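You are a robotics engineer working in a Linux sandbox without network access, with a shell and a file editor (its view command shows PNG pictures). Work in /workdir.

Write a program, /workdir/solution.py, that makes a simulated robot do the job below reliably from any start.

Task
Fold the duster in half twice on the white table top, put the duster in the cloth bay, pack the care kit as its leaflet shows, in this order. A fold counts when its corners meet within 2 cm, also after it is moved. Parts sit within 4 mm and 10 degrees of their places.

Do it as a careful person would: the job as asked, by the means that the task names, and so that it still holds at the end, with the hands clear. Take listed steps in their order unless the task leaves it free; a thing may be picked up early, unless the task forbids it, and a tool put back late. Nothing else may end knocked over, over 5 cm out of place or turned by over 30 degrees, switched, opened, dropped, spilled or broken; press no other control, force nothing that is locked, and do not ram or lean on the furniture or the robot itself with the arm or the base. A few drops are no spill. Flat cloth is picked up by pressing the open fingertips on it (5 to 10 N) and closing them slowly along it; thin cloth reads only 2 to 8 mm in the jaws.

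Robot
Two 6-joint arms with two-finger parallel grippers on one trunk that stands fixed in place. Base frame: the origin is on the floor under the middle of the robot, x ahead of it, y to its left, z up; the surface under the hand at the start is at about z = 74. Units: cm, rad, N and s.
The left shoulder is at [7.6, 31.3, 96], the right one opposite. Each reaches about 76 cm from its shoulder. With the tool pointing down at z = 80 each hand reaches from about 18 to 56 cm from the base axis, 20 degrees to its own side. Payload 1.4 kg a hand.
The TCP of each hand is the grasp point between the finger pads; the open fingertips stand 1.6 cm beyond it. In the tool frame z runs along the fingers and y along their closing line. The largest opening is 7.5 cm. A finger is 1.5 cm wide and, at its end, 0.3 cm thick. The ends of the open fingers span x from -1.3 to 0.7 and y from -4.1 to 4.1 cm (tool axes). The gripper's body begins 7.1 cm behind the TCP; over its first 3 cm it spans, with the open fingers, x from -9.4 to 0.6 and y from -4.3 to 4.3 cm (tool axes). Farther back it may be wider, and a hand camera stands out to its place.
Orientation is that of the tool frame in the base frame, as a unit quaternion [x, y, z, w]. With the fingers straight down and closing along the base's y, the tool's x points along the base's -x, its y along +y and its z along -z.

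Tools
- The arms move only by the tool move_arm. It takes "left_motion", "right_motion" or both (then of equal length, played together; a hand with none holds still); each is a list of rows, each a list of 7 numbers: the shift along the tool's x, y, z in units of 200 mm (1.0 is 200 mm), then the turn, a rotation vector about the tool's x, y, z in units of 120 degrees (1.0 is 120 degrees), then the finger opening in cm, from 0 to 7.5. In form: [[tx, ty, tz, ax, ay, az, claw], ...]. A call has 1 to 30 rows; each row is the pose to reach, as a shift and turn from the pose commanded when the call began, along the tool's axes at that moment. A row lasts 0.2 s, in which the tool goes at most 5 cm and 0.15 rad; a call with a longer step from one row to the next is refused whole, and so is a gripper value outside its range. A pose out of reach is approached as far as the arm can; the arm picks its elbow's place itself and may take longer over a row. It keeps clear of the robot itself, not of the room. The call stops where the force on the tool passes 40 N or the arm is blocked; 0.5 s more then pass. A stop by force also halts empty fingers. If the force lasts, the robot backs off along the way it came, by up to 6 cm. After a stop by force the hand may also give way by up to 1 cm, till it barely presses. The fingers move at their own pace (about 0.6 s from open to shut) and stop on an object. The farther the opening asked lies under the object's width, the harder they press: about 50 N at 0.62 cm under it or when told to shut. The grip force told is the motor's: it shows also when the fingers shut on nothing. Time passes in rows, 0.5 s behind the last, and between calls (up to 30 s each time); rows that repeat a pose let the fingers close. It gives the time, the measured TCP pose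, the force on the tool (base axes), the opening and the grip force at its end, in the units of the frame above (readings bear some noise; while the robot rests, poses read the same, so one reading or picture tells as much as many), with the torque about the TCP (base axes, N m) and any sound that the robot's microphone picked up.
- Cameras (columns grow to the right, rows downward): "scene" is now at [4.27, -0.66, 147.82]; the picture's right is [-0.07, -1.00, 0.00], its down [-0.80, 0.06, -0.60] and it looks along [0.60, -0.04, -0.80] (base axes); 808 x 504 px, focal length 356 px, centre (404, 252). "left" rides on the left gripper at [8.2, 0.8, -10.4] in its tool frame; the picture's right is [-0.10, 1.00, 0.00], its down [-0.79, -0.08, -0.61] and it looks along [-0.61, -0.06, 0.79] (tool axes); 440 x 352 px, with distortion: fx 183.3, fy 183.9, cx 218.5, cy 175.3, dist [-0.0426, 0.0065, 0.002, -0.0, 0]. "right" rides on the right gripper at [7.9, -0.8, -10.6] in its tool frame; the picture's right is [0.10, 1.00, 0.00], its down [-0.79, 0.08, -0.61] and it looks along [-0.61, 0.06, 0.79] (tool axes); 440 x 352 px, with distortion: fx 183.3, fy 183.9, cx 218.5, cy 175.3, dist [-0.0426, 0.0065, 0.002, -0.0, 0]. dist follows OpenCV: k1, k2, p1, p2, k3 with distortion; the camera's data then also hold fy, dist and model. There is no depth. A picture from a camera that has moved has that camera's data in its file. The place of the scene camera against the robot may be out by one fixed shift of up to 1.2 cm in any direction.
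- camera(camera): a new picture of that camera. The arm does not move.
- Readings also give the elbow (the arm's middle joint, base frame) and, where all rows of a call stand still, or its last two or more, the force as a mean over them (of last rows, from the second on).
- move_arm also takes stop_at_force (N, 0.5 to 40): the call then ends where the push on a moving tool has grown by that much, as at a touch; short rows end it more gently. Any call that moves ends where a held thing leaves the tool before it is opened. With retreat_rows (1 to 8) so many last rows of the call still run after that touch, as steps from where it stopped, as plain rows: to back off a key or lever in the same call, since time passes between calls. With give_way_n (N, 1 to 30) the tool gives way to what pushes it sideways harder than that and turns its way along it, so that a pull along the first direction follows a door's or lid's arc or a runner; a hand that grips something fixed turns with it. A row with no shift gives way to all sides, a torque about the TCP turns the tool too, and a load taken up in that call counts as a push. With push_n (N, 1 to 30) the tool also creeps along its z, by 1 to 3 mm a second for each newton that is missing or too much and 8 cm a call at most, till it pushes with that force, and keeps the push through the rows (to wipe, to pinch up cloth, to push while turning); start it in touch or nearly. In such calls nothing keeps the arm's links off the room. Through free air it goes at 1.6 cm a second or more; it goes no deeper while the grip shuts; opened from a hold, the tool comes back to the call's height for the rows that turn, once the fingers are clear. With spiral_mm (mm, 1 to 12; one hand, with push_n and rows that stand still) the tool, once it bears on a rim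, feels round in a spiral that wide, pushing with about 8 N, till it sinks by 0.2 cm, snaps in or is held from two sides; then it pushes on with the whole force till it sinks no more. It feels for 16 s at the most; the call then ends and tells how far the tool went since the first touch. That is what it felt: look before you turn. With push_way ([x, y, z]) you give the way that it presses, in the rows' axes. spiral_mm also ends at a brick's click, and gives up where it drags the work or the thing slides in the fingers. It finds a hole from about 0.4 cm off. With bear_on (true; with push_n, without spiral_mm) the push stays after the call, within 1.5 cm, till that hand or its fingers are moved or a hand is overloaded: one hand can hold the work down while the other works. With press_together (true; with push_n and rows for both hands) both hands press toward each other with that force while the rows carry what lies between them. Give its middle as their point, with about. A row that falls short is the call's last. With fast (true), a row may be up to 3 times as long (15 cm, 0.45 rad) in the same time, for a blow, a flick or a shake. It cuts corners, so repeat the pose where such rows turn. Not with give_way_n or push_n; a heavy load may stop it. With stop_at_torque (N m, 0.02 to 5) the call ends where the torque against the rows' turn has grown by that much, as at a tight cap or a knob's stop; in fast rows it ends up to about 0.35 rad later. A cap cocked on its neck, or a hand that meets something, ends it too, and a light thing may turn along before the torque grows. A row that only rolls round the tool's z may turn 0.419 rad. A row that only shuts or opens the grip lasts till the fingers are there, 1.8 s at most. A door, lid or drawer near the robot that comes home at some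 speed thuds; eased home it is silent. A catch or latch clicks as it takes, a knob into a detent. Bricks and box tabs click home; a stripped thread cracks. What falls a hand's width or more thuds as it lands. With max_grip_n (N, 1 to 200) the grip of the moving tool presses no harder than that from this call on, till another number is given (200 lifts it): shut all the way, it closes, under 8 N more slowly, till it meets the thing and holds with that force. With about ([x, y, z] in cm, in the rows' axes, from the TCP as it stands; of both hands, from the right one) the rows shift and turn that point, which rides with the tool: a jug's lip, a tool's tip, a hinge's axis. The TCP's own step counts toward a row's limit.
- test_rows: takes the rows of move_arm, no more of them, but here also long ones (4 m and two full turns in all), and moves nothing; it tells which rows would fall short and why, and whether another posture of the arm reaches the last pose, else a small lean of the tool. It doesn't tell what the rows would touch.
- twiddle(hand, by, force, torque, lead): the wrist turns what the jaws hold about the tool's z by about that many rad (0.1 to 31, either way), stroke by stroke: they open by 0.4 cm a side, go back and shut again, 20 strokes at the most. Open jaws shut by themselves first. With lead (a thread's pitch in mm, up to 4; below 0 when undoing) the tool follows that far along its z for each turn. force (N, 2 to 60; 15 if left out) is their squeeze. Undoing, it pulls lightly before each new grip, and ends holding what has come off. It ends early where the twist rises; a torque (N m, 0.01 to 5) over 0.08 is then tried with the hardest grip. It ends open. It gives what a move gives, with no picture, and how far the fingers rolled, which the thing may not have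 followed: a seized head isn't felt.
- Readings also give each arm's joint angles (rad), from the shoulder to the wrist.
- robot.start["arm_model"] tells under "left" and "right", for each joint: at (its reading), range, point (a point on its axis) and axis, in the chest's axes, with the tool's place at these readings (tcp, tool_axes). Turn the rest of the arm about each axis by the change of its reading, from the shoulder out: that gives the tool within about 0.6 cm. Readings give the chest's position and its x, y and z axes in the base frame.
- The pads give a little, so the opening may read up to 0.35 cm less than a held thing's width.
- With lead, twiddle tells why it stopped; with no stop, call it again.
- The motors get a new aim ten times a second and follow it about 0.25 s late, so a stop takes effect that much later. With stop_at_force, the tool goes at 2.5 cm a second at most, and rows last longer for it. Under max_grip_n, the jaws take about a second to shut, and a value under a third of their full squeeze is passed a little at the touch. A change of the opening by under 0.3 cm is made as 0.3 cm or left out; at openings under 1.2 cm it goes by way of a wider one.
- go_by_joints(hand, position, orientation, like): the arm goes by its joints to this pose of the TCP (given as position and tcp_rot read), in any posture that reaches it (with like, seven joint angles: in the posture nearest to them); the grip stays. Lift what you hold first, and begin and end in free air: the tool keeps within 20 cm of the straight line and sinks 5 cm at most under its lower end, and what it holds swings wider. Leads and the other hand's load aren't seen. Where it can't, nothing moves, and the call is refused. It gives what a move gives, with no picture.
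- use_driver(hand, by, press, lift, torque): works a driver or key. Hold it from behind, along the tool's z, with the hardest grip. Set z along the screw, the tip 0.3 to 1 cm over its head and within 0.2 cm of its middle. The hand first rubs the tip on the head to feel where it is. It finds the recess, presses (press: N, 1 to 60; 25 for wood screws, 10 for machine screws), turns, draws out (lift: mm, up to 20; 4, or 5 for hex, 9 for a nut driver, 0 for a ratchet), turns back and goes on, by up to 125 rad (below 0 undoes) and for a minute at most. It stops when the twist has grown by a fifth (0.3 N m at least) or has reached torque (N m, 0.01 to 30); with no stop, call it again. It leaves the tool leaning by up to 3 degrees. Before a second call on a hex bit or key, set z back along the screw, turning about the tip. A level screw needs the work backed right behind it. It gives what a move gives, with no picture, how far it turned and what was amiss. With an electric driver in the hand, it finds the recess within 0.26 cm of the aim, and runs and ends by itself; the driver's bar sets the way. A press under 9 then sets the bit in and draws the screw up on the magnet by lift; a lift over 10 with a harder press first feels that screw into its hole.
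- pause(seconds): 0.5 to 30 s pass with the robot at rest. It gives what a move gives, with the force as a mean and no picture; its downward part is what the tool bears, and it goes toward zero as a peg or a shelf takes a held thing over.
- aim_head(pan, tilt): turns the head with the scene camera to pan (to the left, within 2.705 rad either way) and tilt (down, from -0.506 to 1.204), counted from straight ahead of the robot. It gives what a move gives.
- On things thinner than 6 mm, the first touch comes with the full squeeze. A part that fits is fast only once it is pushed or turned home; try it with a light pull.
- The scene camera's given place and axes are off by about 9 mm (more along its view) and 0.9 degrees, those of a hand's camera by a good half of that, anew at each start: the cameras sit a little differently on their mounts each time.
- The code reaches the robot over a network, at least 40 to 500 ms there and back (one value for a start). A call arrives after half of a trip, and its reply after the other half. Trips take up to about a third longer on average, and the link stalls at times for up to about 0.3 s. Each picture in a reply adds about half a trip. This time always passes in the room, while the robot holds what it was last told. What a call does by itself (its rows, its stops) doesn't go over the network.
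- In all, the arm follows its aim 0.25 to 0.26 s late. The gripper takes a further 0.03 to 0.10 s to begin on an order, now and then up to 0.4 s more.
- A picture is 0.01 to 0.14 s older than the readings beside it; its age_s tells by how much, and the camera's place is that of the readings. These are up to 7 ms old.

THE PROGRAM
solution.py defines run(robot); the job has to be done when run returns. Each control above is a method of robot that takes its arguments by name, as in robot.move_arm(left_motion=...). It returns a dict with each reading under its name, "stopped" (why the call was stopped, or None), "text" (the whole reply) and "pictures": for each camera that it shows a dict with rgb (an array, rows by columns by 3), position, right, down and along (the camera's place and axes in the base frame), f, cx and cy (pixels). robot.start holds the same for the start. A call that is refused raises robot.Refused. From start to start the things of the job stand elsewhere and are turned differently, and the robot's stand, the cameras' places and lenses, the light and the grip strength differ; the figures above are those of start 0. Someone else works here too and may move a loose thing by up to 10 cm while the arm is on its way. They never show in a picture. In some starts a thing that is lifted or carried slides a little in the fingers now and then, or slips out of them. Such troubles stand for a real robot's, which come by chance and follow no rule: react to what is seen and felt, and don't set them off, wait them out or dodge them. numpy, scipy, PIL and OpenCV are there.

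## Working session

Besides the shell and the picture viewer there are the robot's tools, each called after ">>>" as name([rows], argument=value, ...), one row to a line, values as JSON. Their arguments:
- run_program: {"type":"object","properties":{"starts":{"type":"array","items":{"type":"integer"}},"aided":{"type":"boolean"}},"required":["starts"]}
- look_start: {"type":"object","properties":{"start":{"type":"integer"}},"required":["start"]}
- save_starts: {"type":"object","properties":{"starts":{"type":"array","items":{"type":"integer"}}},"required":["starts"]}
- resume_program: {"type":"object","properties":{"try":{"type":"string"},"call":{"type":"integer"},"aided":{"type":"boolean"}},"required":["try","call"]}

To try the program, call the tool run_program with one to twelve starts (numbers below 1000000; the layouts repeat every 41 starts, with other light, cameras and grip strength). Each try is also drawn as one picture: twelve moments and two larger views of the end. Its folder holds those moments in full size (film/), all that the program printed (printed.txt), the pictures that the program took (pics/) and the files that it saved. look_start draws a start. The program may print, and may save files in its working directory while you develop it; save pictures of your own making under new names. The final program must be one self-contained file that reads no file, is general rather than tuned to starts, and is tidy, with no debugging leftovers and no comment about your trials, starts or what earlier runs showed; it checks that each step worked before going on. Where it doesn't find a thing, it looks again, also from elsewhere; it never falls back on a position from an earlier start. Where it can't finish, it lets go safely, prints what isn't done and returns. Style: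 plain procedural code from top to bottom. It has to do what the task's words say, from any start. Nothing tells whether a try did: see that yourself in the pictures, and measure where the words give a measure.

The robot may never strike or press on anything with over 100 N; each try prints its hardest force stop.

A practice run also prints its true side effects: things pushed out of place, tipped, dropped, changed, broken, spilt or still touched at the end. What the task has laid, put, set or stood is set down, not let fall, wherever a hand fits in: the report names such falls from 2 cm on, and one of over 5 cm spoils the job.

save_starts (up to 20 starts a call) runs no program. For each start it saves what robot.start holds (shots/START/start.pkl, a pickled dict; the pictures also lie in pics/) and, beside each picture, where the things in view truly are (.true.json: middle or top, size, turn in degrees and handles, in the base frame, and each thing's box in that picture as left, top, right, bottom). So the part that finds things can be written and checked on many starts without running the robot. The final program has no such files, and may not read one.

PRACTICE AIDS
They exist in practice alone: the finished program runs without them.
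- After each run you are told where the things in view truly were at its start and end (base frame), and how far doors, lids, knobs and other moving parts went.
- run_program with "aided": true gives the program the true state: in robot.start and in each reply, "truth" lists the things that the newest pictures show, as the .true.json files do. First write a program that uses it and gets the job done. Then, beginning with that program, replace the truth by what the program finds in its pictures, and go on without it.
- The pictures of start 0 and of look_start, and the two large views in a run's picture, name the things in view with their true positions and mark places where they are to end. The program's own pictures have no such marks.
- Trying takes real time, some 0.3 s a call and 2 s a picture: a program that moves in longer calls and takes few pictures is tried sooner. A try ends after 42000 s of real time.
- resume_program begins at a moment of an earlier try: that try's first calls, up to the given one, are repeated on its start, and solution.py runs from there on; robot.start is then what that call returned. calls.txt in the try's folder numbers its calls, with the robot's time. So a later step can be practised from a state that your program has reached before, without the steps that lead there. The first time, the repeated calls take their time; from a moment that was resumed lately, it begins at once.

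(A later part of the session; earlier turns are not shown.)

```bash
cd /workdir/dev; wc -l *.py; cat mk.sh; cat f_run.py; cat l1.py
```

```text
   406 a_core.py
   394 a_core_v7.py
   155 b_cal.py
   304 c_see.py
    37 cl0.py
   193 cl1.py
   151 cl2.py
   152 core0.py
   268 core1.py
    11 crop.py
   668 d_parts.py
    32 dbg0.py
    39 dbg1.py
    44 dbg2.py
    83 dbg3.py
    70 dbg4.py
     7 dz.py
    37 e1.py
    18 e10.py
    18 e11.py
    14 e2.py
     8 e3.py
     7 e4.py
    27 e5.py
    21 e6.py
    31 e7.py
    18 e8.py
    29 e9.py
   887 e_cloth.py
   317 e_cloth_old.py
   843 e_cloth_v10.py
   789 e_cloth_v11.py
   789 e_cloth_v12.py
   837 e_cloth_v13.py
   862 e_cloth_v14.py
   860 e_cloth_v14b.py
   512 e_cloth_v2.py
   431 e_cloth_v3.py
   607 e_cloth_v4.py
   726 e_cloth_v5.py
   753 e_cloth_v6.py
   749 e_cloth_v7.py
   784 e_cloth_v8.py
   830 e_cloth_v9.py
     8 ed.py
    48 f1.py
    57 f2.py
    56 f_run.py
     9 g0.py
    31 g1.py
    23 g2.py
    19 g3.py
     7 g4.py
    45 g5.py
   133 h0.py
    12 h1.py
     8 h2.py
     6 h3.py
     5 h4.py
    65 i0.py
    20 j0.py
     5 j1.py
    42 j2.py
    17 j3.py
     9 j4.py
    16 j5.py
    38 j6.py
    33 j7.py
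     4 j8.py
    48 j9.py
    29 k1.py
    16 k10.py
    26 k11.py
    23 k12.py
    75 k2.py
    17 k3.py
    15 k4.py
    30 k5.py
    36 k6.py
    43 k7.py
    30 k8.py
    49 k9.py
    13 l0.py
    38 l1.py
    46 m0.py
     8 m1.py
    11 m16.py
    19 m2.py
    15 m3.py
    16 mm.py
    44 mock.py
    15 multi.py
    68 n1.py
    27 n10.py
    42 n11.py
    61 n2.py
    41 n3.py
    56 n4.py
    65 n5.py
    44 n6.py
    45 n7.py
    38 n8.py
    27 n9.py
    20 p1.py
    18 p10.py
    19 p11.py
    18 p12.py
    44 p2.py
    19 p3.py
     9 p4.py
    12 p5.py
    20 p6.py
    28 p7.py
    12 p8.py
    14 p9.py
    26 q0.py
    14 q1.py
    18 q2.py
    19 s2.py
    20 s3.py
    15 s4.py
    19 sel.py
    19 show.py
    17 st.py
    11 t10.py
    14 t11.py
    13 t12.py
     5 t13.py
    18 t14.py
    19 t2.py
    70 t3.py
    39 t4.py
    20 t5.py
    42 t6.py
    23 t7.py
    20 t8.py
    13 t9.py
     5 t_ik.py
    21 tops.py
    46 u0.py
    31 v1.py
    36 v2.py
    37 vis0.py
    12 vv.py
     8 w1.py
    11 w2.py
    22 w3.py
    15 w4.py
    15 z3.py
     9 zoom.py
    15 zz.py
 17700 total
#!/bin/bash
cd /workdir/dev; cat a_core.py b_cal.py c_see.py d_parts.py e_cloth.py f_run.py dbg2.py dbg3.py dbg4.py "$@" > ../solution.py; python3 -m pyflakes ../solution.py 2>/dev/null | grep -v redefinition | head; python3 -c "import ast;ast.parse(open('../solution.py').read())"


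# ---------------------------------------------------------------- the job

CLOTH_STEPS = 90


def start_again(outline):
    """Forgets the folds that have gone wrong, and notes a place where the duster has a free corner."""
    middle, angle, length, width = rectangle_of(outline)
    print("REJECTED", S["folds"], dists())  # DEV
    if S["folds"] == 1:
        S["trailing"] = middle + left_of(heading(angle)) * width / 2 - heading(angle) * length / 2
    else:
        S["trailing"] = open_corner(outline)["tip"]
    was_strip = S["folds"] == 1 and abs(angle) > 1.1 and length > 27 and width < 18
    S.update(folds=0, chance=0.0)
    if was_strip:
        unfold(outline)


def work_on_duster(outline, losses):
    """Makes the next step with the duster as it lies. Tells whether it lies folded in the bay."""
    folds, (middle, angle, _, _) = S["folds"] * (losses < 4), rectangle_of(outline)
    if folds == 3 and is_in_bay(outline) and is_square(outline) and layers_meet({"right": open_corner(outline)}):
        return True
    if folds == 2 and is_square(outline) and layers_meet({"left": open_corner(outline)}):
        withdraw(["left"])
        stow(outline)
    elif folds == 1 and is_strip(outline) and not S["askew"]:
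        (turn_strip if abs(angle) > 0.2 or middle[0] < 44 else second_fold)(outline)
    elif S["folds"]:
        start_again(outline)
    else:
        S["chance"] += 0.5
        spread_more(outline, S["chance"] + 4 * losses)
    return False


def fold_and_stow():
    """Works on the duster, looking at it before each step, till it lies folded in the bay."""
    losses = 0
    for _ in range(CLOTH_STEPS):
        try:
            withdraw()
            outline = see_cloth("loop")
            note_duster(outline)
            each_round(outline)  # DEV
            if work_on_duster(outline, losses):
                return
            losses = 0
        except LostHold:
            lost()  # DEV
            lay_aside()
            losses += 1
    raise Failed("the duster does not lie folded in the cloth bay")

class Enough(Exception): pass

def lost():
    import traceback, sys
    print('LOST', gap('left'), gap('right'), [f.name for f in traceback.extract_tb(sys.exc_info()[2])][1:])

def each_round(outline):
    pickle.dump((outline, tr(), gauge()), open('o%03d.pkl' % _N[0], 'wb'))
    _, angle, _, _ = rectangle_of(outline)
    if S['last']['time'] > S['limit'] + 250 * (S['folds'] > 0): raise Enough
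    if S['folds'] == 1 and abs(angle) <= 0.2: print('TURNED', strip_err(heading(angle + math.pi / 2))); mark('turned%d' % _N[0])
    if S['folds'] == 2: mark('packet%d' % _N[0]); print('PACKET')
    if S['folds'] == 3: mark('bay%d' % _N[0]); print('INBAY', is_in_bay(outline))

def layers_meet(corners):
    views = corner_views(corners); S['far'] = corners
    if S['folds'] == 1: S.pop('layers', None)
    for hand in corners: sample_view(views[hand], 'chk%d%s' % (S['folds'], hand), heading(S.get('open corner', 0) - math.pi / 4))
    if not tr(): return False
    if S['folds'] == 1:
        print('FOLDED', strip_err(heading(0))); return sorted(dists())[1] <= 2.0
    return max(dists()) <= (3.0 if S['folds'] == 2 else 2.0)

def run(robot):
    begin(robot)
    survey_things(calibrate())
    choose_zone(); park('left', 'right'); print('zone', S['zone'], S['table'])
    S.update({'dice': np.random.default_rng(0), 'folds': 0, 'chance': 0.0, 'last step': '', 'trailing': S['zone']})
    try:
        note_duster(see_cloth('start'))
        bring_pockets_in_reach(); park('left', 'right')
        clear_zone()
        S['limit'] = S['last']['time'] + 480
        while True:
            fold_and_stow(); print('SUCCESS'); withdraw(); start_again(see_cloth('again'))
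    except (Failed, Enough) as e:
        print('FAILED', e)
```

```bash
cd /workdir/dev; cat e_cloth.py | head -520
```

```text
# ---------------------------------------------------------------- seeing the duster

CLOTH = 28.8
CLOTH_Z = TABLE_Z + 0.15
SPACING = 0.25


def cloth_mask(view, pale=False):
    """Which pixels show the orange duster. Seen at a flat angle it is pale; against the caddy's card it must not be."""
    view = leaving_out(view, [placed(PARTS[name]["edges"][0], pose) for name, pose in S["parts"].items()])
    caddy = np.vstack([placed(CADDY["edges"][0] * [1, 1, up], S["caddy"]) for up in (0, 1)])
    off_caddy = leaving_out(view, [caddy])["free"] > 0
    red, yellow, _ = np.moveaxis(cv2.GaussianBlur(view["tones"], (0, 0), 0.6), -1, 0)
    core = (red > 0.26) & (red < 0.72) & (yellow > np.where(off_caddy, 0.3 if pale else 0.52, 0.6))
    core = cv2.dilate(cv2.morphologyEx(np.uint8(core), cv2.MORPH_OPEN, np.ones((2, 2))), np.ones((5, 5)))
    return core * (red + yellow > np.where(off_caddy, 0.45 if pale else 0.55, 0.9)) * view["free"]


def cloth_outline(view, middle, reach, z=CLOTH_Z):
    """The duster's outline on the level z within reach of middle, anticlockwise in even steps; or None."""
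    steps = np.arange(-reach, reach, 0.125)
    places = np.stack(np.broadcast_arrays(middle[0] + steps, middle[1] + steps[:, None], z), -1)
    on_table = (np.abs(places[..., :2] - S["table"]) < TABLE_HALF + 2).all(-1)
    covered = sample(np.float32(cloth_mask(view)), project(view, places), 0) * on_table
    contours = cv2.findContours(np.uint8(cv2.GaussianBlur(covered, (0, 0), 1.0) > 0.45), cv2.RETR_EXTERNAL,
                                cv2.CHAIN_APPROX_NONE)[0]
    largest = max(contours, key=cv2.contourArea, default=None)
    if largest is None or cv2.contourArea(largest) < 12 * 64:
        return None
    points = places[largest[:, 0, 1], largest[:, 0, 0], :2]
    points = points if cv2.contourArea(largest, oriented=True) > 0 else points[::-1]
    points = sum(np.roll(points, shift, 0) for shift in (-1, 0, 1)) / 3
    way = np.append(0, np.cumsum(np.linalg.norm(np.diff(points, axis=0), axis=1)))
    return np.stack([np.interp(np.arange(0, way[-1], SPACING), way, column) for column in points.T], 1)


def area_of(outline):
    return cv2.contourArea(np.float32(outline))


def see_cloth(tag=""):
    """The duster's outline from the head; if it does not show there, from the hands that are free."""
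    view = look("scene")
    outline = cloth_outline(view, S["zone"] + [14, 0], 45)
    top(tag, view, outline)  # DEV
    for hand in SIDE:
        if outline is None and not any(map(has_cloth, SIDE)):
            views = overviews(at(S["zone"] + [8, 20 * SIDE[hand]], TABLE_Z), hand)
            outlines = [cloth_outline(view, S["zone"] + [14, 0], 45) for view in views]
            outline = max((one for one in outlines if one is not None), key=area_of, default=None)
    if outline is None:
        raise Failed("the duster is not to be found")
    return outline


def line_of(points):
    """The line through these points: a point on it, its direction, and their mean distance from it."""
    _, sizes, axes = np.linalg.svd(points - points.mean(0), full_matrices=False)
    return points.mean(0), axes[0] * np.sign(axes[0] @ (points[-1] - points[0])), sizes[1] / math.sqrt(len(points))


def leg_of(outline, corner, way, first, last):
    """The outline between two distances from a corner, anticlockwise (way 1) or clockwise."""
    return outline[(corner["index"] + int(way) * np.arange(round(first / SPACING), round(last / SPACING))) % len(outline)]


def corner_at(outline, index, first, last):
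    """The corner at this point of the outline, judged by its legs between two distances from there: its tip, the way
    into the cloth, and a flaw below 1 if it is square. Legs that begin farther off pass over a dog-ear."""
    corner = {"index": index, "tip": outline[index], "legs": last}
    (a, along_a, rough_a), (b, along_b, rough_b) = (line_of(leg_of(outline, corner, way, first, last)) for way in (1, -1))
    angle = wrap(angle_of(along_b) - angle_of(along_a))
    corner["inward"] = heading(angle_of(along_a) + angle % (2 * math.pi) / 2)
    if not 0.6 < angle < 2.5:
        return dict(corner, flaw=9.0)
    crossing = a + along_a * np.linalg.solve(np.column_stack([along_a, -along_b]), b - a)[0]
    blunt = max(0.0, norm(crossing - corner["tip"]) - first + 0.55)
    flaw = norm([(angle - math.pi / 2) / 0.5, max(rough_a, rough_b) / 0.25, blunt / 0.9, 0.6 * (first > 1)])
    return dict(corner, tip=corner["tip"] + (crossing - corner["tip"]) * (flaw < 1) * (1.0 if first > 1 else 0.5), flaw=flaw)


def corners_of(outline):
    """The corners at all points where the outline sticks out."""
    ahead, behind = np.roll(outline, -8, 0) - outline, outline - np.roll(outline, 8, 0)
    bend = np.arctan2(behind[:, 0] * ahead[:, 1] - behind[:, 1] * ahead[:, 0], (ahead * behind).sum(1))
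    sharpest = np.max([np.roll(bend, shift) for shift in range(-7, 8)], 0)
    return [min(corner_at(outline, i, 0.75, 4.75), corner_at(outline, i, 2.75, 7.0), key=lambda corner: corner["flaw"])
            for i in np.nonzero((bend == sharpest) & (bend > 0.6))[0]]


def corner_in(view, corner, reach, z=CLOTH_Z):
    """Fits a right angle to the duster in a close picture, within reach of this corner. Gives it, or None."""
    legs = corner.get("legs", 4.75)
    steps = np.arange(-reach - legs - 1.5, reach + legs + 1.5, 0.1)
    pixels = project(view, np.stack(np.broadcast_arrays(corner["tip"][0] + steps, corner["tip"][1] + steps[:, None], z), -1))
    free = sample(view["free"], pixels, 0)
    inside = cv2.GaussianBlur((2 * sample(np.float32(cloth_mask(view, True)), pixels, 0) - 1) * free, (0, 0), 2.0)
    shifts, best = grid((-reach, -reach), (reach, reach), 0.1), (0.55, None)
    lengths, depths = np.repeat(np.linspace(0.18, 0.95, 13) * legs, 6), np.tile(np.linspace(-0.75, 0.75, 6), 13)
    for turn in np.linspace(-8, 8, 13) / legs ** 2:
        a, b = (heading(angle_of(corner["inward"]) + turn + side * math.pi / 4) for side in (1, -1))
        probes = np.vstack([np.outer(lengths, a) + np.outer(depths, b), np.outer(lengths, b) + np.outer(depths, a)])
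        scores = (sample(inside, (shifts[:, None] + probes - steps[0]) / 0.1) * np.tile(np.sign(depths), 2)).mean(1)
        scores -= 0.02 * np.linalg.norm(shifts, axis=1) + 0.05 * abs(turn)
        if scores.max() > best[0]:
            shift = shifts[scores.argmax()]
            blunt = sample(inside, (shift + np.array([[0.45, 0.45], [0.8, 0.4], [0.4, 0.8]]) @ [a, b] - steps[0]) / 0.1).mean() < 0
            best = (scores.max(), dict(corner, tip=corner["tip"] + shift, inward=unit(a + b), blunt=blunt))
    found = best[1] or corner  # DEV
    keep(view, view["name"] + "_corner", [at(found["tip"] + 3 * k * heading(angle_of(found["inward"]) + s * math.pi / 4), z) for k in (0, 1) for s in (1, -1)])  # DEV
    print("corner", view["name"], "%.2f" % best[0], corner["tip"], found["tip"] - corner["tip"], "%.2f" % wrap(angle_of(found["inward"]) - angle_of(corner["inward"])), near_corner(found["tip"]), "BLUNT" * int(found.get("blunt", 0)))  # DEV
    return best[1]


def rectangle_of(outline):
    """The rectangle round an outline: its middle, its long side's heading (ahead or to the right), length and width."""
    middle, sizes, angle = cv2.minAreaRect(np.float32(outline))
    angle = wrap(math.radians(angle + 90 * (sizes[1] > sizes[0])) + math.pi / 4, math.pi) - math.pi / 4
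    return np.array(middle), angle, max(sizes), min(sizes)


def openness(outline):
    return area_of(outline) / CLOTH ** 2


# ---------------------------------------------------------------- holding the duster

# A scoop has one fingertip on the table this far outside an edge, and the other on the cloth this far inside it.
OUTSIDE, DEEP = 1.2, 4.0
# The hands scoop an edge this far in from its corners, and pinch a corner this far from its tip.
INSET, OFF_TIP = 1.5, 2.7
# Held by a hem, the duster hangs this long. One layer reads less than TWO_LAYERS between the fingers.
HANGS, TWO_LAYERS = 25.8, 0.26
# Laying an end down, the fingers trail by this angle and stop this far short of its place.
TRAIL, HELD = 0.65, 2.3
# The hands keep an edge taut by drawing this much apart.
TAUT = 0.6


class LostHold(Exception):
    """The duster is not in the fingers as it should be."""


def has_cloth(hand):
    return S["grip"][hand] < 0.5 and gap(hand) > max(0.07, S["grip"][hand] + 0.03)


def tip_of(hand):
    return placed(TIP, S["pose"][hand])


def between_hands():
    return (tip_of("left") - tip_of("right"))[:2]


def holding(hand, spot, height, R, towards=None):
    """The pose with the fingertips at this height over spot, leaning outwards as far as the reach needs."""
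    tip = at(spot, S["felt table"][hand] + height)
    axis = at(left_of(heading(bearing(hand, spot)) if towards is None else towards), 0)
    for lean in np.arange(0, 1.2, 0.025):
        leant = rot(-lean * axis) @ R
        if margin(hand, tip - leant @ TIP, leant, slice(1, 4)) > 0.1:
            break
    return tip - leant @ TIP, leant


def pitch_for(span):
    """How far two hands that face each other lean apart, with their fingertips this far from each other."""
    return max(0.22, 1.12 - 0.045 * span)


def facing(end, ahead, span, stations):
    """The ways of both hands, facing each other across a line that runs ahead to end, through stations: how far
    short of that end, how high, and how much the fingers trail."""
    along = left_of(ahead)
    return {hand: [holding(hand, end + side * span / 2 * along - short * ahead, height,
                           rot(at(along * sum(trail), 0)) @ tool(angle_of(-side * along), pitch_for(span)), ahead)
                   for short, height, *trail in stations] for hand, side in SIDE.items()}


def abreast(stations, span):
    """The same over the zone, through stations (how far from its near end, how high)."""
    return facing(S["zone"], heading(0), span, [(-x, height) for x, height in stations])


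def in_caddy_frame(spots):
    return (spots - S["caddy"][0][:2]) @ S["caddy"][1][:2, :2]


def level_at(spot):
    """How high over the table the duster rests at this spot."""
    x, y = in_caddy_frame(spot)
    if abs(x) > CADDY_HALF[0] or abs(y) > CADDY_HALF[1]:
        return 0.0
    return FLOOR_Z if x > BAY_X - BAY_HALF else FOAM_Z


def cloth_obstacles():
    """What a hand has to keep off when it reaches for the duster, which may lie on the caddy or in its bay."""
    things = obstacles(("duster", "caddy", "bay"))
    pieces = [(-11, 0, 6.35, 11, FOAM_Z - 0.6)] + [(BAY_X + 10.8 * x, 10.8 * y, 0.5 + 10.5 * abs(y), 0.5 + 10.5 * abs(x), RIM_Z)
                                                   for x, y in ((1, 0), (-1, 0), (0, 1), (0, -1))]
    for k, (x, y, half_x, half_y, height) in enumerate(pieces):
        things[k] = (chain(S["caddy"], (np.array([x, y, 0]), np.eye(3))), np.array([half_x, half_y, height]), False)
    return things


def pinching(hand, spot, yaws, pitch):
    """The first pose with both fingertips on spot, closing across one of yaws and clear of everything; or None."""
    things = cloth_obstacles()
    for yaw in yaws:
        for lean in sorted(pitch + np.arange(-0.7, 0.6, 0.1), key=lambda lean: abs(lean - pitch - 0.01)):
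            R = tool(yaw, lean)
            pose = (at(spot, TABLE_Z + level_at(spot) + 0.7 * abs(math.sin(lean))) - R @ TIP, R)
            if -0.55 < lean < 0.75 and min(margin(hand, *raised(pose, up)) for up in (0, 5)) > 0.08 and \
                    clearance(placed(hand_points(5.5), raised(pose, 0.3)), things) > 0.6 and has_room(hand, pose):
                return pose
    return None


def hold_at(hand, spot, yaws, pitch, opening=DEEP + OUTSIDE, corner=None, still=(0, 0)):
    """A plan for a pinch, or None if the hand cannot get there. The hand's camera will aim it by the corner. The
    finger on the side that still points to keeps its place while they close."""
    pose = pinching(hand, spot, yaws, pitch)
    return pose and {"pose": pose, "spot": spot, "yaws": np.array(yaws), "pitch": pitch, "opening": opening,
                     "corner": corner, "still": np.array(still)}


def corner_hold(hand, corner, way, pitch, inset, depth, outside=OUTSIDE):
    """The plan for pinching the edge that leaves a corner anticlockwise (way 1) or clockwise: inset along that edge,
    with one fingertip at this depth inside it and the other one outside."""
    along, inward = (heading(angle_of(corner["inward"]) + side * way * math.pi / 4) for side in (-1, 1))
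    return hold_at(hand, corner["tip"] + along * inset + inward * (depth - outside) / 2,
                   angle_of(along) + np.array([0, 0.25, -0.25]), pitch, depth + outside, corner, inward * (outside > 0))


def fit_together(holds):
    """Whether both hands can take their holds, and the poses a little higher, without meeting each other."""
    if not all(holds.values()):
        return False
    poses = {hand: holds[hand]["pose"] for hand in SIDE}
    clouds = [placed(hand_points(5.5), pose) for pose in poses.values()]
    nearer = 0.5 * unit(poses["right"][0] - poses["left"][0]) - [0, 1.2, 0]
    ways = {hand: [(poses[hand][0] + nearer * side * inward + UP * up, poses[hand][1])
                   for inward, up in ((-6, 14), (1, 14), (1, 9), (1, 5), (1, 0.5))] for hand, side in SIDE.items()}
    return cKDTree(clouds[0]).query(clouds[1])[0].min() > 2.5 and accepted(ways)


def approach(goals):
    """Takes the empty hands over everything to these poses; one after the other if they meet on the way."""
    ways = {hand: way_over(hand, goal) for hand, goal in goals.items()}
    if not travel({hand: way[:1] * (max(map(len, ways.values())) - len(way)) + way for hand, way in ways.items()}):
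        withdraw([hand for hand in SIDE if not has_cloth(hand)])
        if not all(go_over(hand, goal) for hand, goal in sorted(goals.items(), key=lambda pair: -pair[1][0][0])):
            raise LostHold


def press(frames, force, **options):
    """Runs the rows with the fingertips pressed on what lies under them."""
    down = np.mean([R.T @ -UP for _, R, _ in frames[0].values()], 0)
    return play(frames, push_n=force, push_way=[float(v) for v in unit(down)], **options)


def give_of(hand, pose):
    """How far a pressed arm gives: outwards, and along its fingers."""
    return 0.018 * (pose[0] - BASE[hand])[:2] + 1.3 * pose[1][:2, 2]


def bear_evenly(poses, force):
    """Presses the open fingertips down at these poses and rolls the hands till both tips bear alike."""
    shifts = {hand: -give_of(hand, pose) for hand, pose in poses.items()}
    turns = {hand: at(0.025 * left_of(heading(bearing(hand, p))), 0) for hand, (p, R) in poses.items()}
    gains, levers = {hand: 0.02 for hand in poses}, {hand: 0.0 for hand in poses}
    for rows in (7, 3, 3, 3, 3, 3):
        press([{hand: (S["aim"][hand][0] + at(shifts[hand] * share, -0.04 * (k + 1)),
                       rot(turns[hand] * share) @ S["aim"][hand][1], S["grip"][hand]) for hand in poses}
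               for k, share in enumerate(np.linspace(0, 1, rows) if rows > 3 else np.ones(rows))], force)
        bearing_well = []
        for hand, pose in poses.items():
            axis = unit(np.cross(pose[1][:, 1], UP))
            twist, load = axis @ S["last"][hand + "_wrist_torque"], S["last"][hand + "_ft_force"][2]
            lever = np.clip(100 * twist / max(load, 3.0) / (S["grip"][hand] / 2), -1, 1)
            gains[hand] *= 0.55 if lever * levers[hand] < -0.1 else 1.0
            shifts[hand], turns[hand] = 0.5 * (placed(TIP, pose) - tip_of(hand))[:2], gains[hand] * lever * axis
            levers[hand] = lever
            bearing_well.append(abs(lever) < 0.45 and load > 0.7 * force)
            print("   bear", hand, "%.2f" % lever, load, -2 * shifts[hand])  # DEV
        if all(bearing_well):
            break
    for hand, pose in poses.items():
        S["felt table"][hand] = TABLE_Z + np.clip((tip_of(hand) - placed(TIP, pose))[2] - 0.1, -0.7, 0.7)


def pinch(holds, force):
    """Pinches up the cloth as planned and lifts it a little."""
    poses, openings = ({hand: hold[key] for hand, hold in holds.items()} for key in ("pose", "opening"))
    if not play(rows_through([{hand: (*raised(pose, up), openings[hand]) for hand, pose in poses.items()}
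                              for up in (3.0, 1.2, 0.8)], 3.0)):
        raise LostHold
    behind = {hand: np.clip(S["aim"][hand][0] - S["pose"][hand][0], -0.8, 0.8) for hand in poses}
    play([{hand: (p + behind[hand] * [1, 1, 0.5] + UP * 0.5, R, openings[hand]) for hand, (p, R) in poses.items()}] * 2)
    bear_evenly(poses, force)
    down = {hand: tip_of(hand) - placed(TIP, pose) for hand, pose in poses.items()}  # DEV
    for _ in range(3):
        openings = {hand: min(openings[hand], gap(hand)) * (gap(hand) > 0.5) for hand in poses}
        shares = [*np.linspace(0, 1, round(max(openings.values()) / 0.4) + 1), 1]
        if press([{hand: (S["aim"][hand][0] + at(holds[hand]["still"] * 0.5 * share * opening, -0.04 * (k + 1)),
                          S["aim"][hand][1], float(opening * (1 - share))) for hand, opening in openings.items()}
                  for k, share in enumerate(shares)], force):
            break
    S["grip"].update({hand: 0.0 for hand in poses})
    got = {hand: tip_of(hand) - placed(TIP, pose) for hand, pose in poses.items()}  # DEV
    play(rows_through([{hand: (*raised(S["aim"][hand], 4.0), 0.0) for hand in poses}] * 2, 2.0))
    resync(*poses)
    picture(list(poses)[0])  # DEV
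    for hand in poses: print("   pinch", hand, placed(TIP, poses[hand])[:2], "open %.1f" % holds[hand]["opening"], "down", down[hand], "got", got[hand], "gap", gap(hand), near_corner3(tip_of(hand)))  # DEV


def aimed(hand, hold, layers):
    """The same plan after a look with the hand's camera; None if the duster is no longer there, or its corner is
    not found where several layers are to be taken."""
    view, corner, spot = look(hand), hold["corner"], hold["spot"]
    z = CLOTH_Z + 0.1 * (layers - 1) + level_at(spot)
    seen = corner and corner_in(view, corner, 2.5, z)
    if seen is None:
        pixels = project(view, np.column_stack([grid(spot - 3.5, spot + 3.5, 0.5), np.full(225, z)]))
        covered = sample(np.float32(cloth_mask(view, True)), pixels, 0).sum()
        return hold if covered >= 0.15 * sample(view["free"], pixels, 0).sum() and layers == 1 else None
    turn = wrap(angle_of(seen["inward"]) - angle_of(corner["inward"]))
    R = rot([0, 0, turn])[:2, :2]
    return hold_at(hand, seen["tip"] + R @ (spot - corner["tip"]), hold["yaws"] + turn, hold["pitch"], hold["opening"],
                   seen, R @ hold["still"])


def hovering(hold):
    """The pose over a hold from which the hand's camera also sees its corner."""
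    p, R = hold["pose"]
    to_corner = hold["corner"]["tip"] - hold["spot"] if hold["corner"] else np.zeros(2)
    return p + at(unit(to_corner) * max(0.3 * norm(to_corner), norm(to_corner) - 2.5), 5.0), R


def take_up(holds, force=6, layers=1):
    """The hands go to their holds and pinch up the duster; one that gets nothing tries again, reaching farther in.
    Gives the holds taken."""
    S["grip"].update({hand: hold["opening"] for hand, hold in holds.items()})
    approach({hand: hovering(hold) for hand, hold in holds.items()})
    hands = list(holds)
    for _ in range(3):
        holds = dict(holds, **{hand: aimed(hand, holds[hand], layers) for hand in hands})
        if not all(holds.values()):
            break
        pinch({hand: holds[hand] for hand in hands}, force)
        hands = [hand for hand in holds if not has_cloth(hand)]
        if not hands:
            return holds
        for hand in hands:
            holds[hand] = dict(holds[hand], opening=min(OPEN, holds[hand]["opening"] + 0.8),
                               spot=holds[hand]["spot"] + 0.4 * holds[hand]["still"], still=0.5 * holds[hand]["still"])
        play([{hand: (*hovering(holds[hand]), holds[hand]["opening"]) for hand in hands}] * 3)
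    raise LostHold


def carry_cloth(ways, step=3.0):
    """Takes the hands that hold the duster along their ways. After a stop they go on if they still hold it."""
    frames = rows_through(frames_along(ways, step))
    for _ in range(4):
        if play(frames) or not all(map(has_cloth, ways)):
            break
        nearest = np.argmin([sum(norm(frame[hand][0] - S["pose"][hand][0]) for hand in ways) for frame in frames])
        frames = frames[min(nearest + 2, len(frames) - 1):]
    if not all(has_cloth(hand) and norm(way[-1][0] - S["pose"][hand][0]) < 8 for hand, way in ways.items()):
        raise LostHold


def let_go(*hands, wide=3.0):
    """Opens the fingers close over the table and lifts them off the cloth."""
    play([{hand: (*raised(S["aim"][hand], 0.05 * k), wide * min(k, 5) / 5) for hand in hands} for k in range(1, 7)])
    travel({hand: [raised(S["aim"][hand], 7.0)] for hand in hands}, step=2.5)


def withdraw(hands=tuple(SIDE)):
    """Takes the hands up and apart, then out of the head's view."""
    ways = {}
    for hand in hands:
        p, R = S["aim"][hand]
        if abs(p[1]) < 40:
            away = p + [max(0.0, 28 - p[0]), 8 * SIDE[hand], 7 * (p[2] < 92)]
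            ways[hand] = [(away, wrist_pose(hand, away, wrist_angles(hand, p, R)))]
    if ways:
        travel(ways)
    park(*hands)


def trailing_way(hand):
    """A way that lifts the duster off the table and draws it across the zone, so that its farthest corner trails."""
    side, here = SIDE[hand], tip_of(hand)[:2]
    first, last = S["zone"] + [7, -16 * side], S["zone"] + [12, 18 * side]
    way = [(here, 8 + 2 * level_at(here)), (0.6 * here + 0.4 * (S["zone"] + [12, 0]), 28), (first + [2, 6 * side], 39), (first, 39),
           (0.9 * first + 0.1 * last, 34), (0.1 * first + 0.9 * last, 4), (last, 2)]
    return [holding(hand, spot, height, tool(-0.7 * side, 0.3)) for spot, height in way]


def lay_aside():
    """After a mishap: lays down in the zone what a hand still holds, and takes the hands away."""
    resync(*SIDE)
    holders = [hand for hand in SIDE if has_cloth(hand)]
    high = any(tip_of(hand)[2] > TABLE_Z + 8 for hand in holders)
    if len(holders) == 2 and high:
        travel(abreast([(2, 20), (20, 2)], max(11.0, norm(between_hands()) - 1)))
    empty = [hand for hand in SIDE if hand not in holders]
    S["grip"].update({hand: 3.0 for hand in empty})
    withdraw(empty)
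    if len(holders) == 1 and high:
        travel({holders[0]: trailing_way(holders[0])})
    if holders:
        travel({hand: [raised(S["aim"][hand], min(0.0, TABLE_Z + level_at(tip_of(hand)[:2]) + 2 - tip_of(hand)[2]))]
                for hand in holders})
        let_go(*holders)
    withdraw()


# ---------------------------------------------------------------- spreading the duster

def hanging_stations(x):
    """Stations that lift the duster from where the hands hold it till it hangs free at x."""
    here = (tip_of("left") + tip_of("right"))[0] / 2 - S["zone"][0]
    return [(0.85 * here + 0.15 * x, 13), (0.4 * here + 0.6 * x, 25), (x, HANGS + 4)]


def lay_out(span, length=None):
    """Lifts the duster by both hands and lays it down going away from the robot, so that its lower end trails.
    If it is not known how long it hangs, the hands first draw it taut."""
    first, last = (max(21.0 - S["zone"][0], -7), (1.5, 1.6)) if length else (-4.0, (3, 2.2))
    carry_cloth(abreast(hanging_stations(first), span))
    while span - norm(between_hands()) < 1.2 and span < 40 and not length:
        span += 2.5
        carry_cloth(abreast([(first, HANGS + 4)], span))
    if not length:
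        span = norm(between_hands())
        length = HANGS - 6 * (span > 31)
    print("taut at", round(norm(between_hands()), 1), gap("left"), gap("right"))  # DEV
    # The lower end first only grazes the table, so that it trails and does not tuck under.
    graze = [(first, length + 0.8)] * 4 + [(5, length - 0.9), (9, length - 3)]
    carry_cloth(abreast(graze + [(length + last[0], last[1])], span), 2.0)
    S["trailing"] = S["zone"]


def edge_hold(hand, corner, way, pitch, top_only):
    """The plan for taking an edge at its corner. With both fingertips on the cloth it takes only the top layer."""
    return corner_hold(hand, corner, way, pitch, *((INSET + 0.6, 5.7, -0.5) if top_only else (INSET, DEEP)))


def by_edge(outline, corners):
    """Hangs the duster by the corners of an edge that faces the robot. If it lay open, it is then folded in half;
    else it is laid out again."""
    top_only, pitch = openness(outline) < 0.6, pitch_for(norm(corners["left"]["tip"] - corners["right"]["tip"]) - 2 * INSET)
    holds = {hand: edge_hold(hand, corner, SIDE[hand], pitch, top_only) for hand, corner in corners.items()}
    if not fit_together(holds):
        return False
    top("edge", pts=[hold["spot"] for hold in holds.values()], outline=outline); print("EDGE", top_only)  # DEV
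    if openness(outline) > 0.84: mark("edge%d" % _N[0])  # DEV
    seen = [hold["corner"] for hold in take_up(holds).values()]
    length, span = norm(seen[0]["tip"] - seen[1]["tip"]), norm(between_hands())
    whole = openness(outline) > 0.84 and length > CLOTH - 0.6 and not any(corner.get("blunt", True) for corner in seen)
    print("   edge %.2f span %.2f" % (length, span), whole, gap("left"), gap("right"))  # DEV
    if not (whole and max(map(gap, SIDE)) < TWO_LAYERS and first_fold(span + TAUT)):
        lay_out(span, HANGS - top_only)
        smooth_far_hem()
    return True


def smooth_far_hem():
    """Lets go of the hem by which the duster was laid out, and pats its corners flat."""
    held = (tip_of("left") + tip_of("right"))[:2] / 2
    slip_off(heading(0), min(5.0, S["table"][0] + 9 - held[0]))
    far = {hand: corner_in(look(hand), corner, 2.0) for hand, corner in end_corners(held + [HELD, 0], heading(0), CLOTH).items()}
    print("SMOOTH", tr())  # DEV
    if any(far.values()):
        pat({hand: corner for hand, corner in far.items() if corner})


def turn_out(near, far, holds, mirrored):
    """The near hand takes a corner, the other one the edge beside it. They hang the duster and lay it out sideways,
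    so that the corner's other edge comes to face the robot."""
    take_up(holds)
    side, span = SIDE[near], np.clip(norm(between_hands()), 17.0, 19.5)
    across, out = heading(-0.44 * side), heading(1.13 * side)
    inner = np.array([max(30.0, S["zone"][0] + 3), max(-10.0, S["table"][1] - 7) if near == "left" else 10.0])
    start, way = (inner - out * 2, out) if mirrored else (inner + out * (HANGS + 3), -out)

    def ways(stations):
        return {near: [holding(near, spot, height, tool(angle_of(across), 0.3)) for spot, height in stations],
                far: [holding(far, spot + span * across, max(height, 3.5), tool(bearing(far, spot + span * across)))
                      for spot, height in stations]}

    carry_cloth({hand: [raised(S["aim"][hand], 8.0)] for hand in SIDE})
    carry_cloth(ways([(start + 8 * way + [2, 0], HANGS + 6), (start, HANGS + 6)]))
    stations = ((0, HANGS + 1.5), (2, HANGS - 1), (HANGS + 1, 3.5), (HANGS + 4, 0.8))
    carry_cloth(ways([(start + way * gone, height) for gone, height in stations]))
    let_go(*SIDE, wide=5.0)
    S["trailing"] = start


def by_corner(outline, corner, way):
    """Takes a square corner and the straight edge that leaves it this way round."""
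    leg = leg_of(outline, corner, way, 0, 26)
    near, far = sorted(SIDE, key=lambda hand: SIDE[hand] * (leg[81] - corner["tip"])[1])
    at_corner = edge_hold(near, corner, way, 0.3, openness(outline) < 0.6)
    for k in (81, 89, 73, 95) if at_corner else ():
        spot = leg[k] + 3.0 * way * left_of(unit(leg[k + 8] - leg[k - 8]))
        holds = {near: at_corner, far: hold_at(far, spot, bearing(far, spot) + np.array([0, 0.5, -0.5, 1, -1]), 0.0)}
        if fit_together(holds):
            top("turn", pts=[hold["spot"] for hold in holds.values()], outline=outline); print("TURN", near, way)  # DEV
            turn_out(near, far, holds, way != SIDE[near])
            return True
    return False
```

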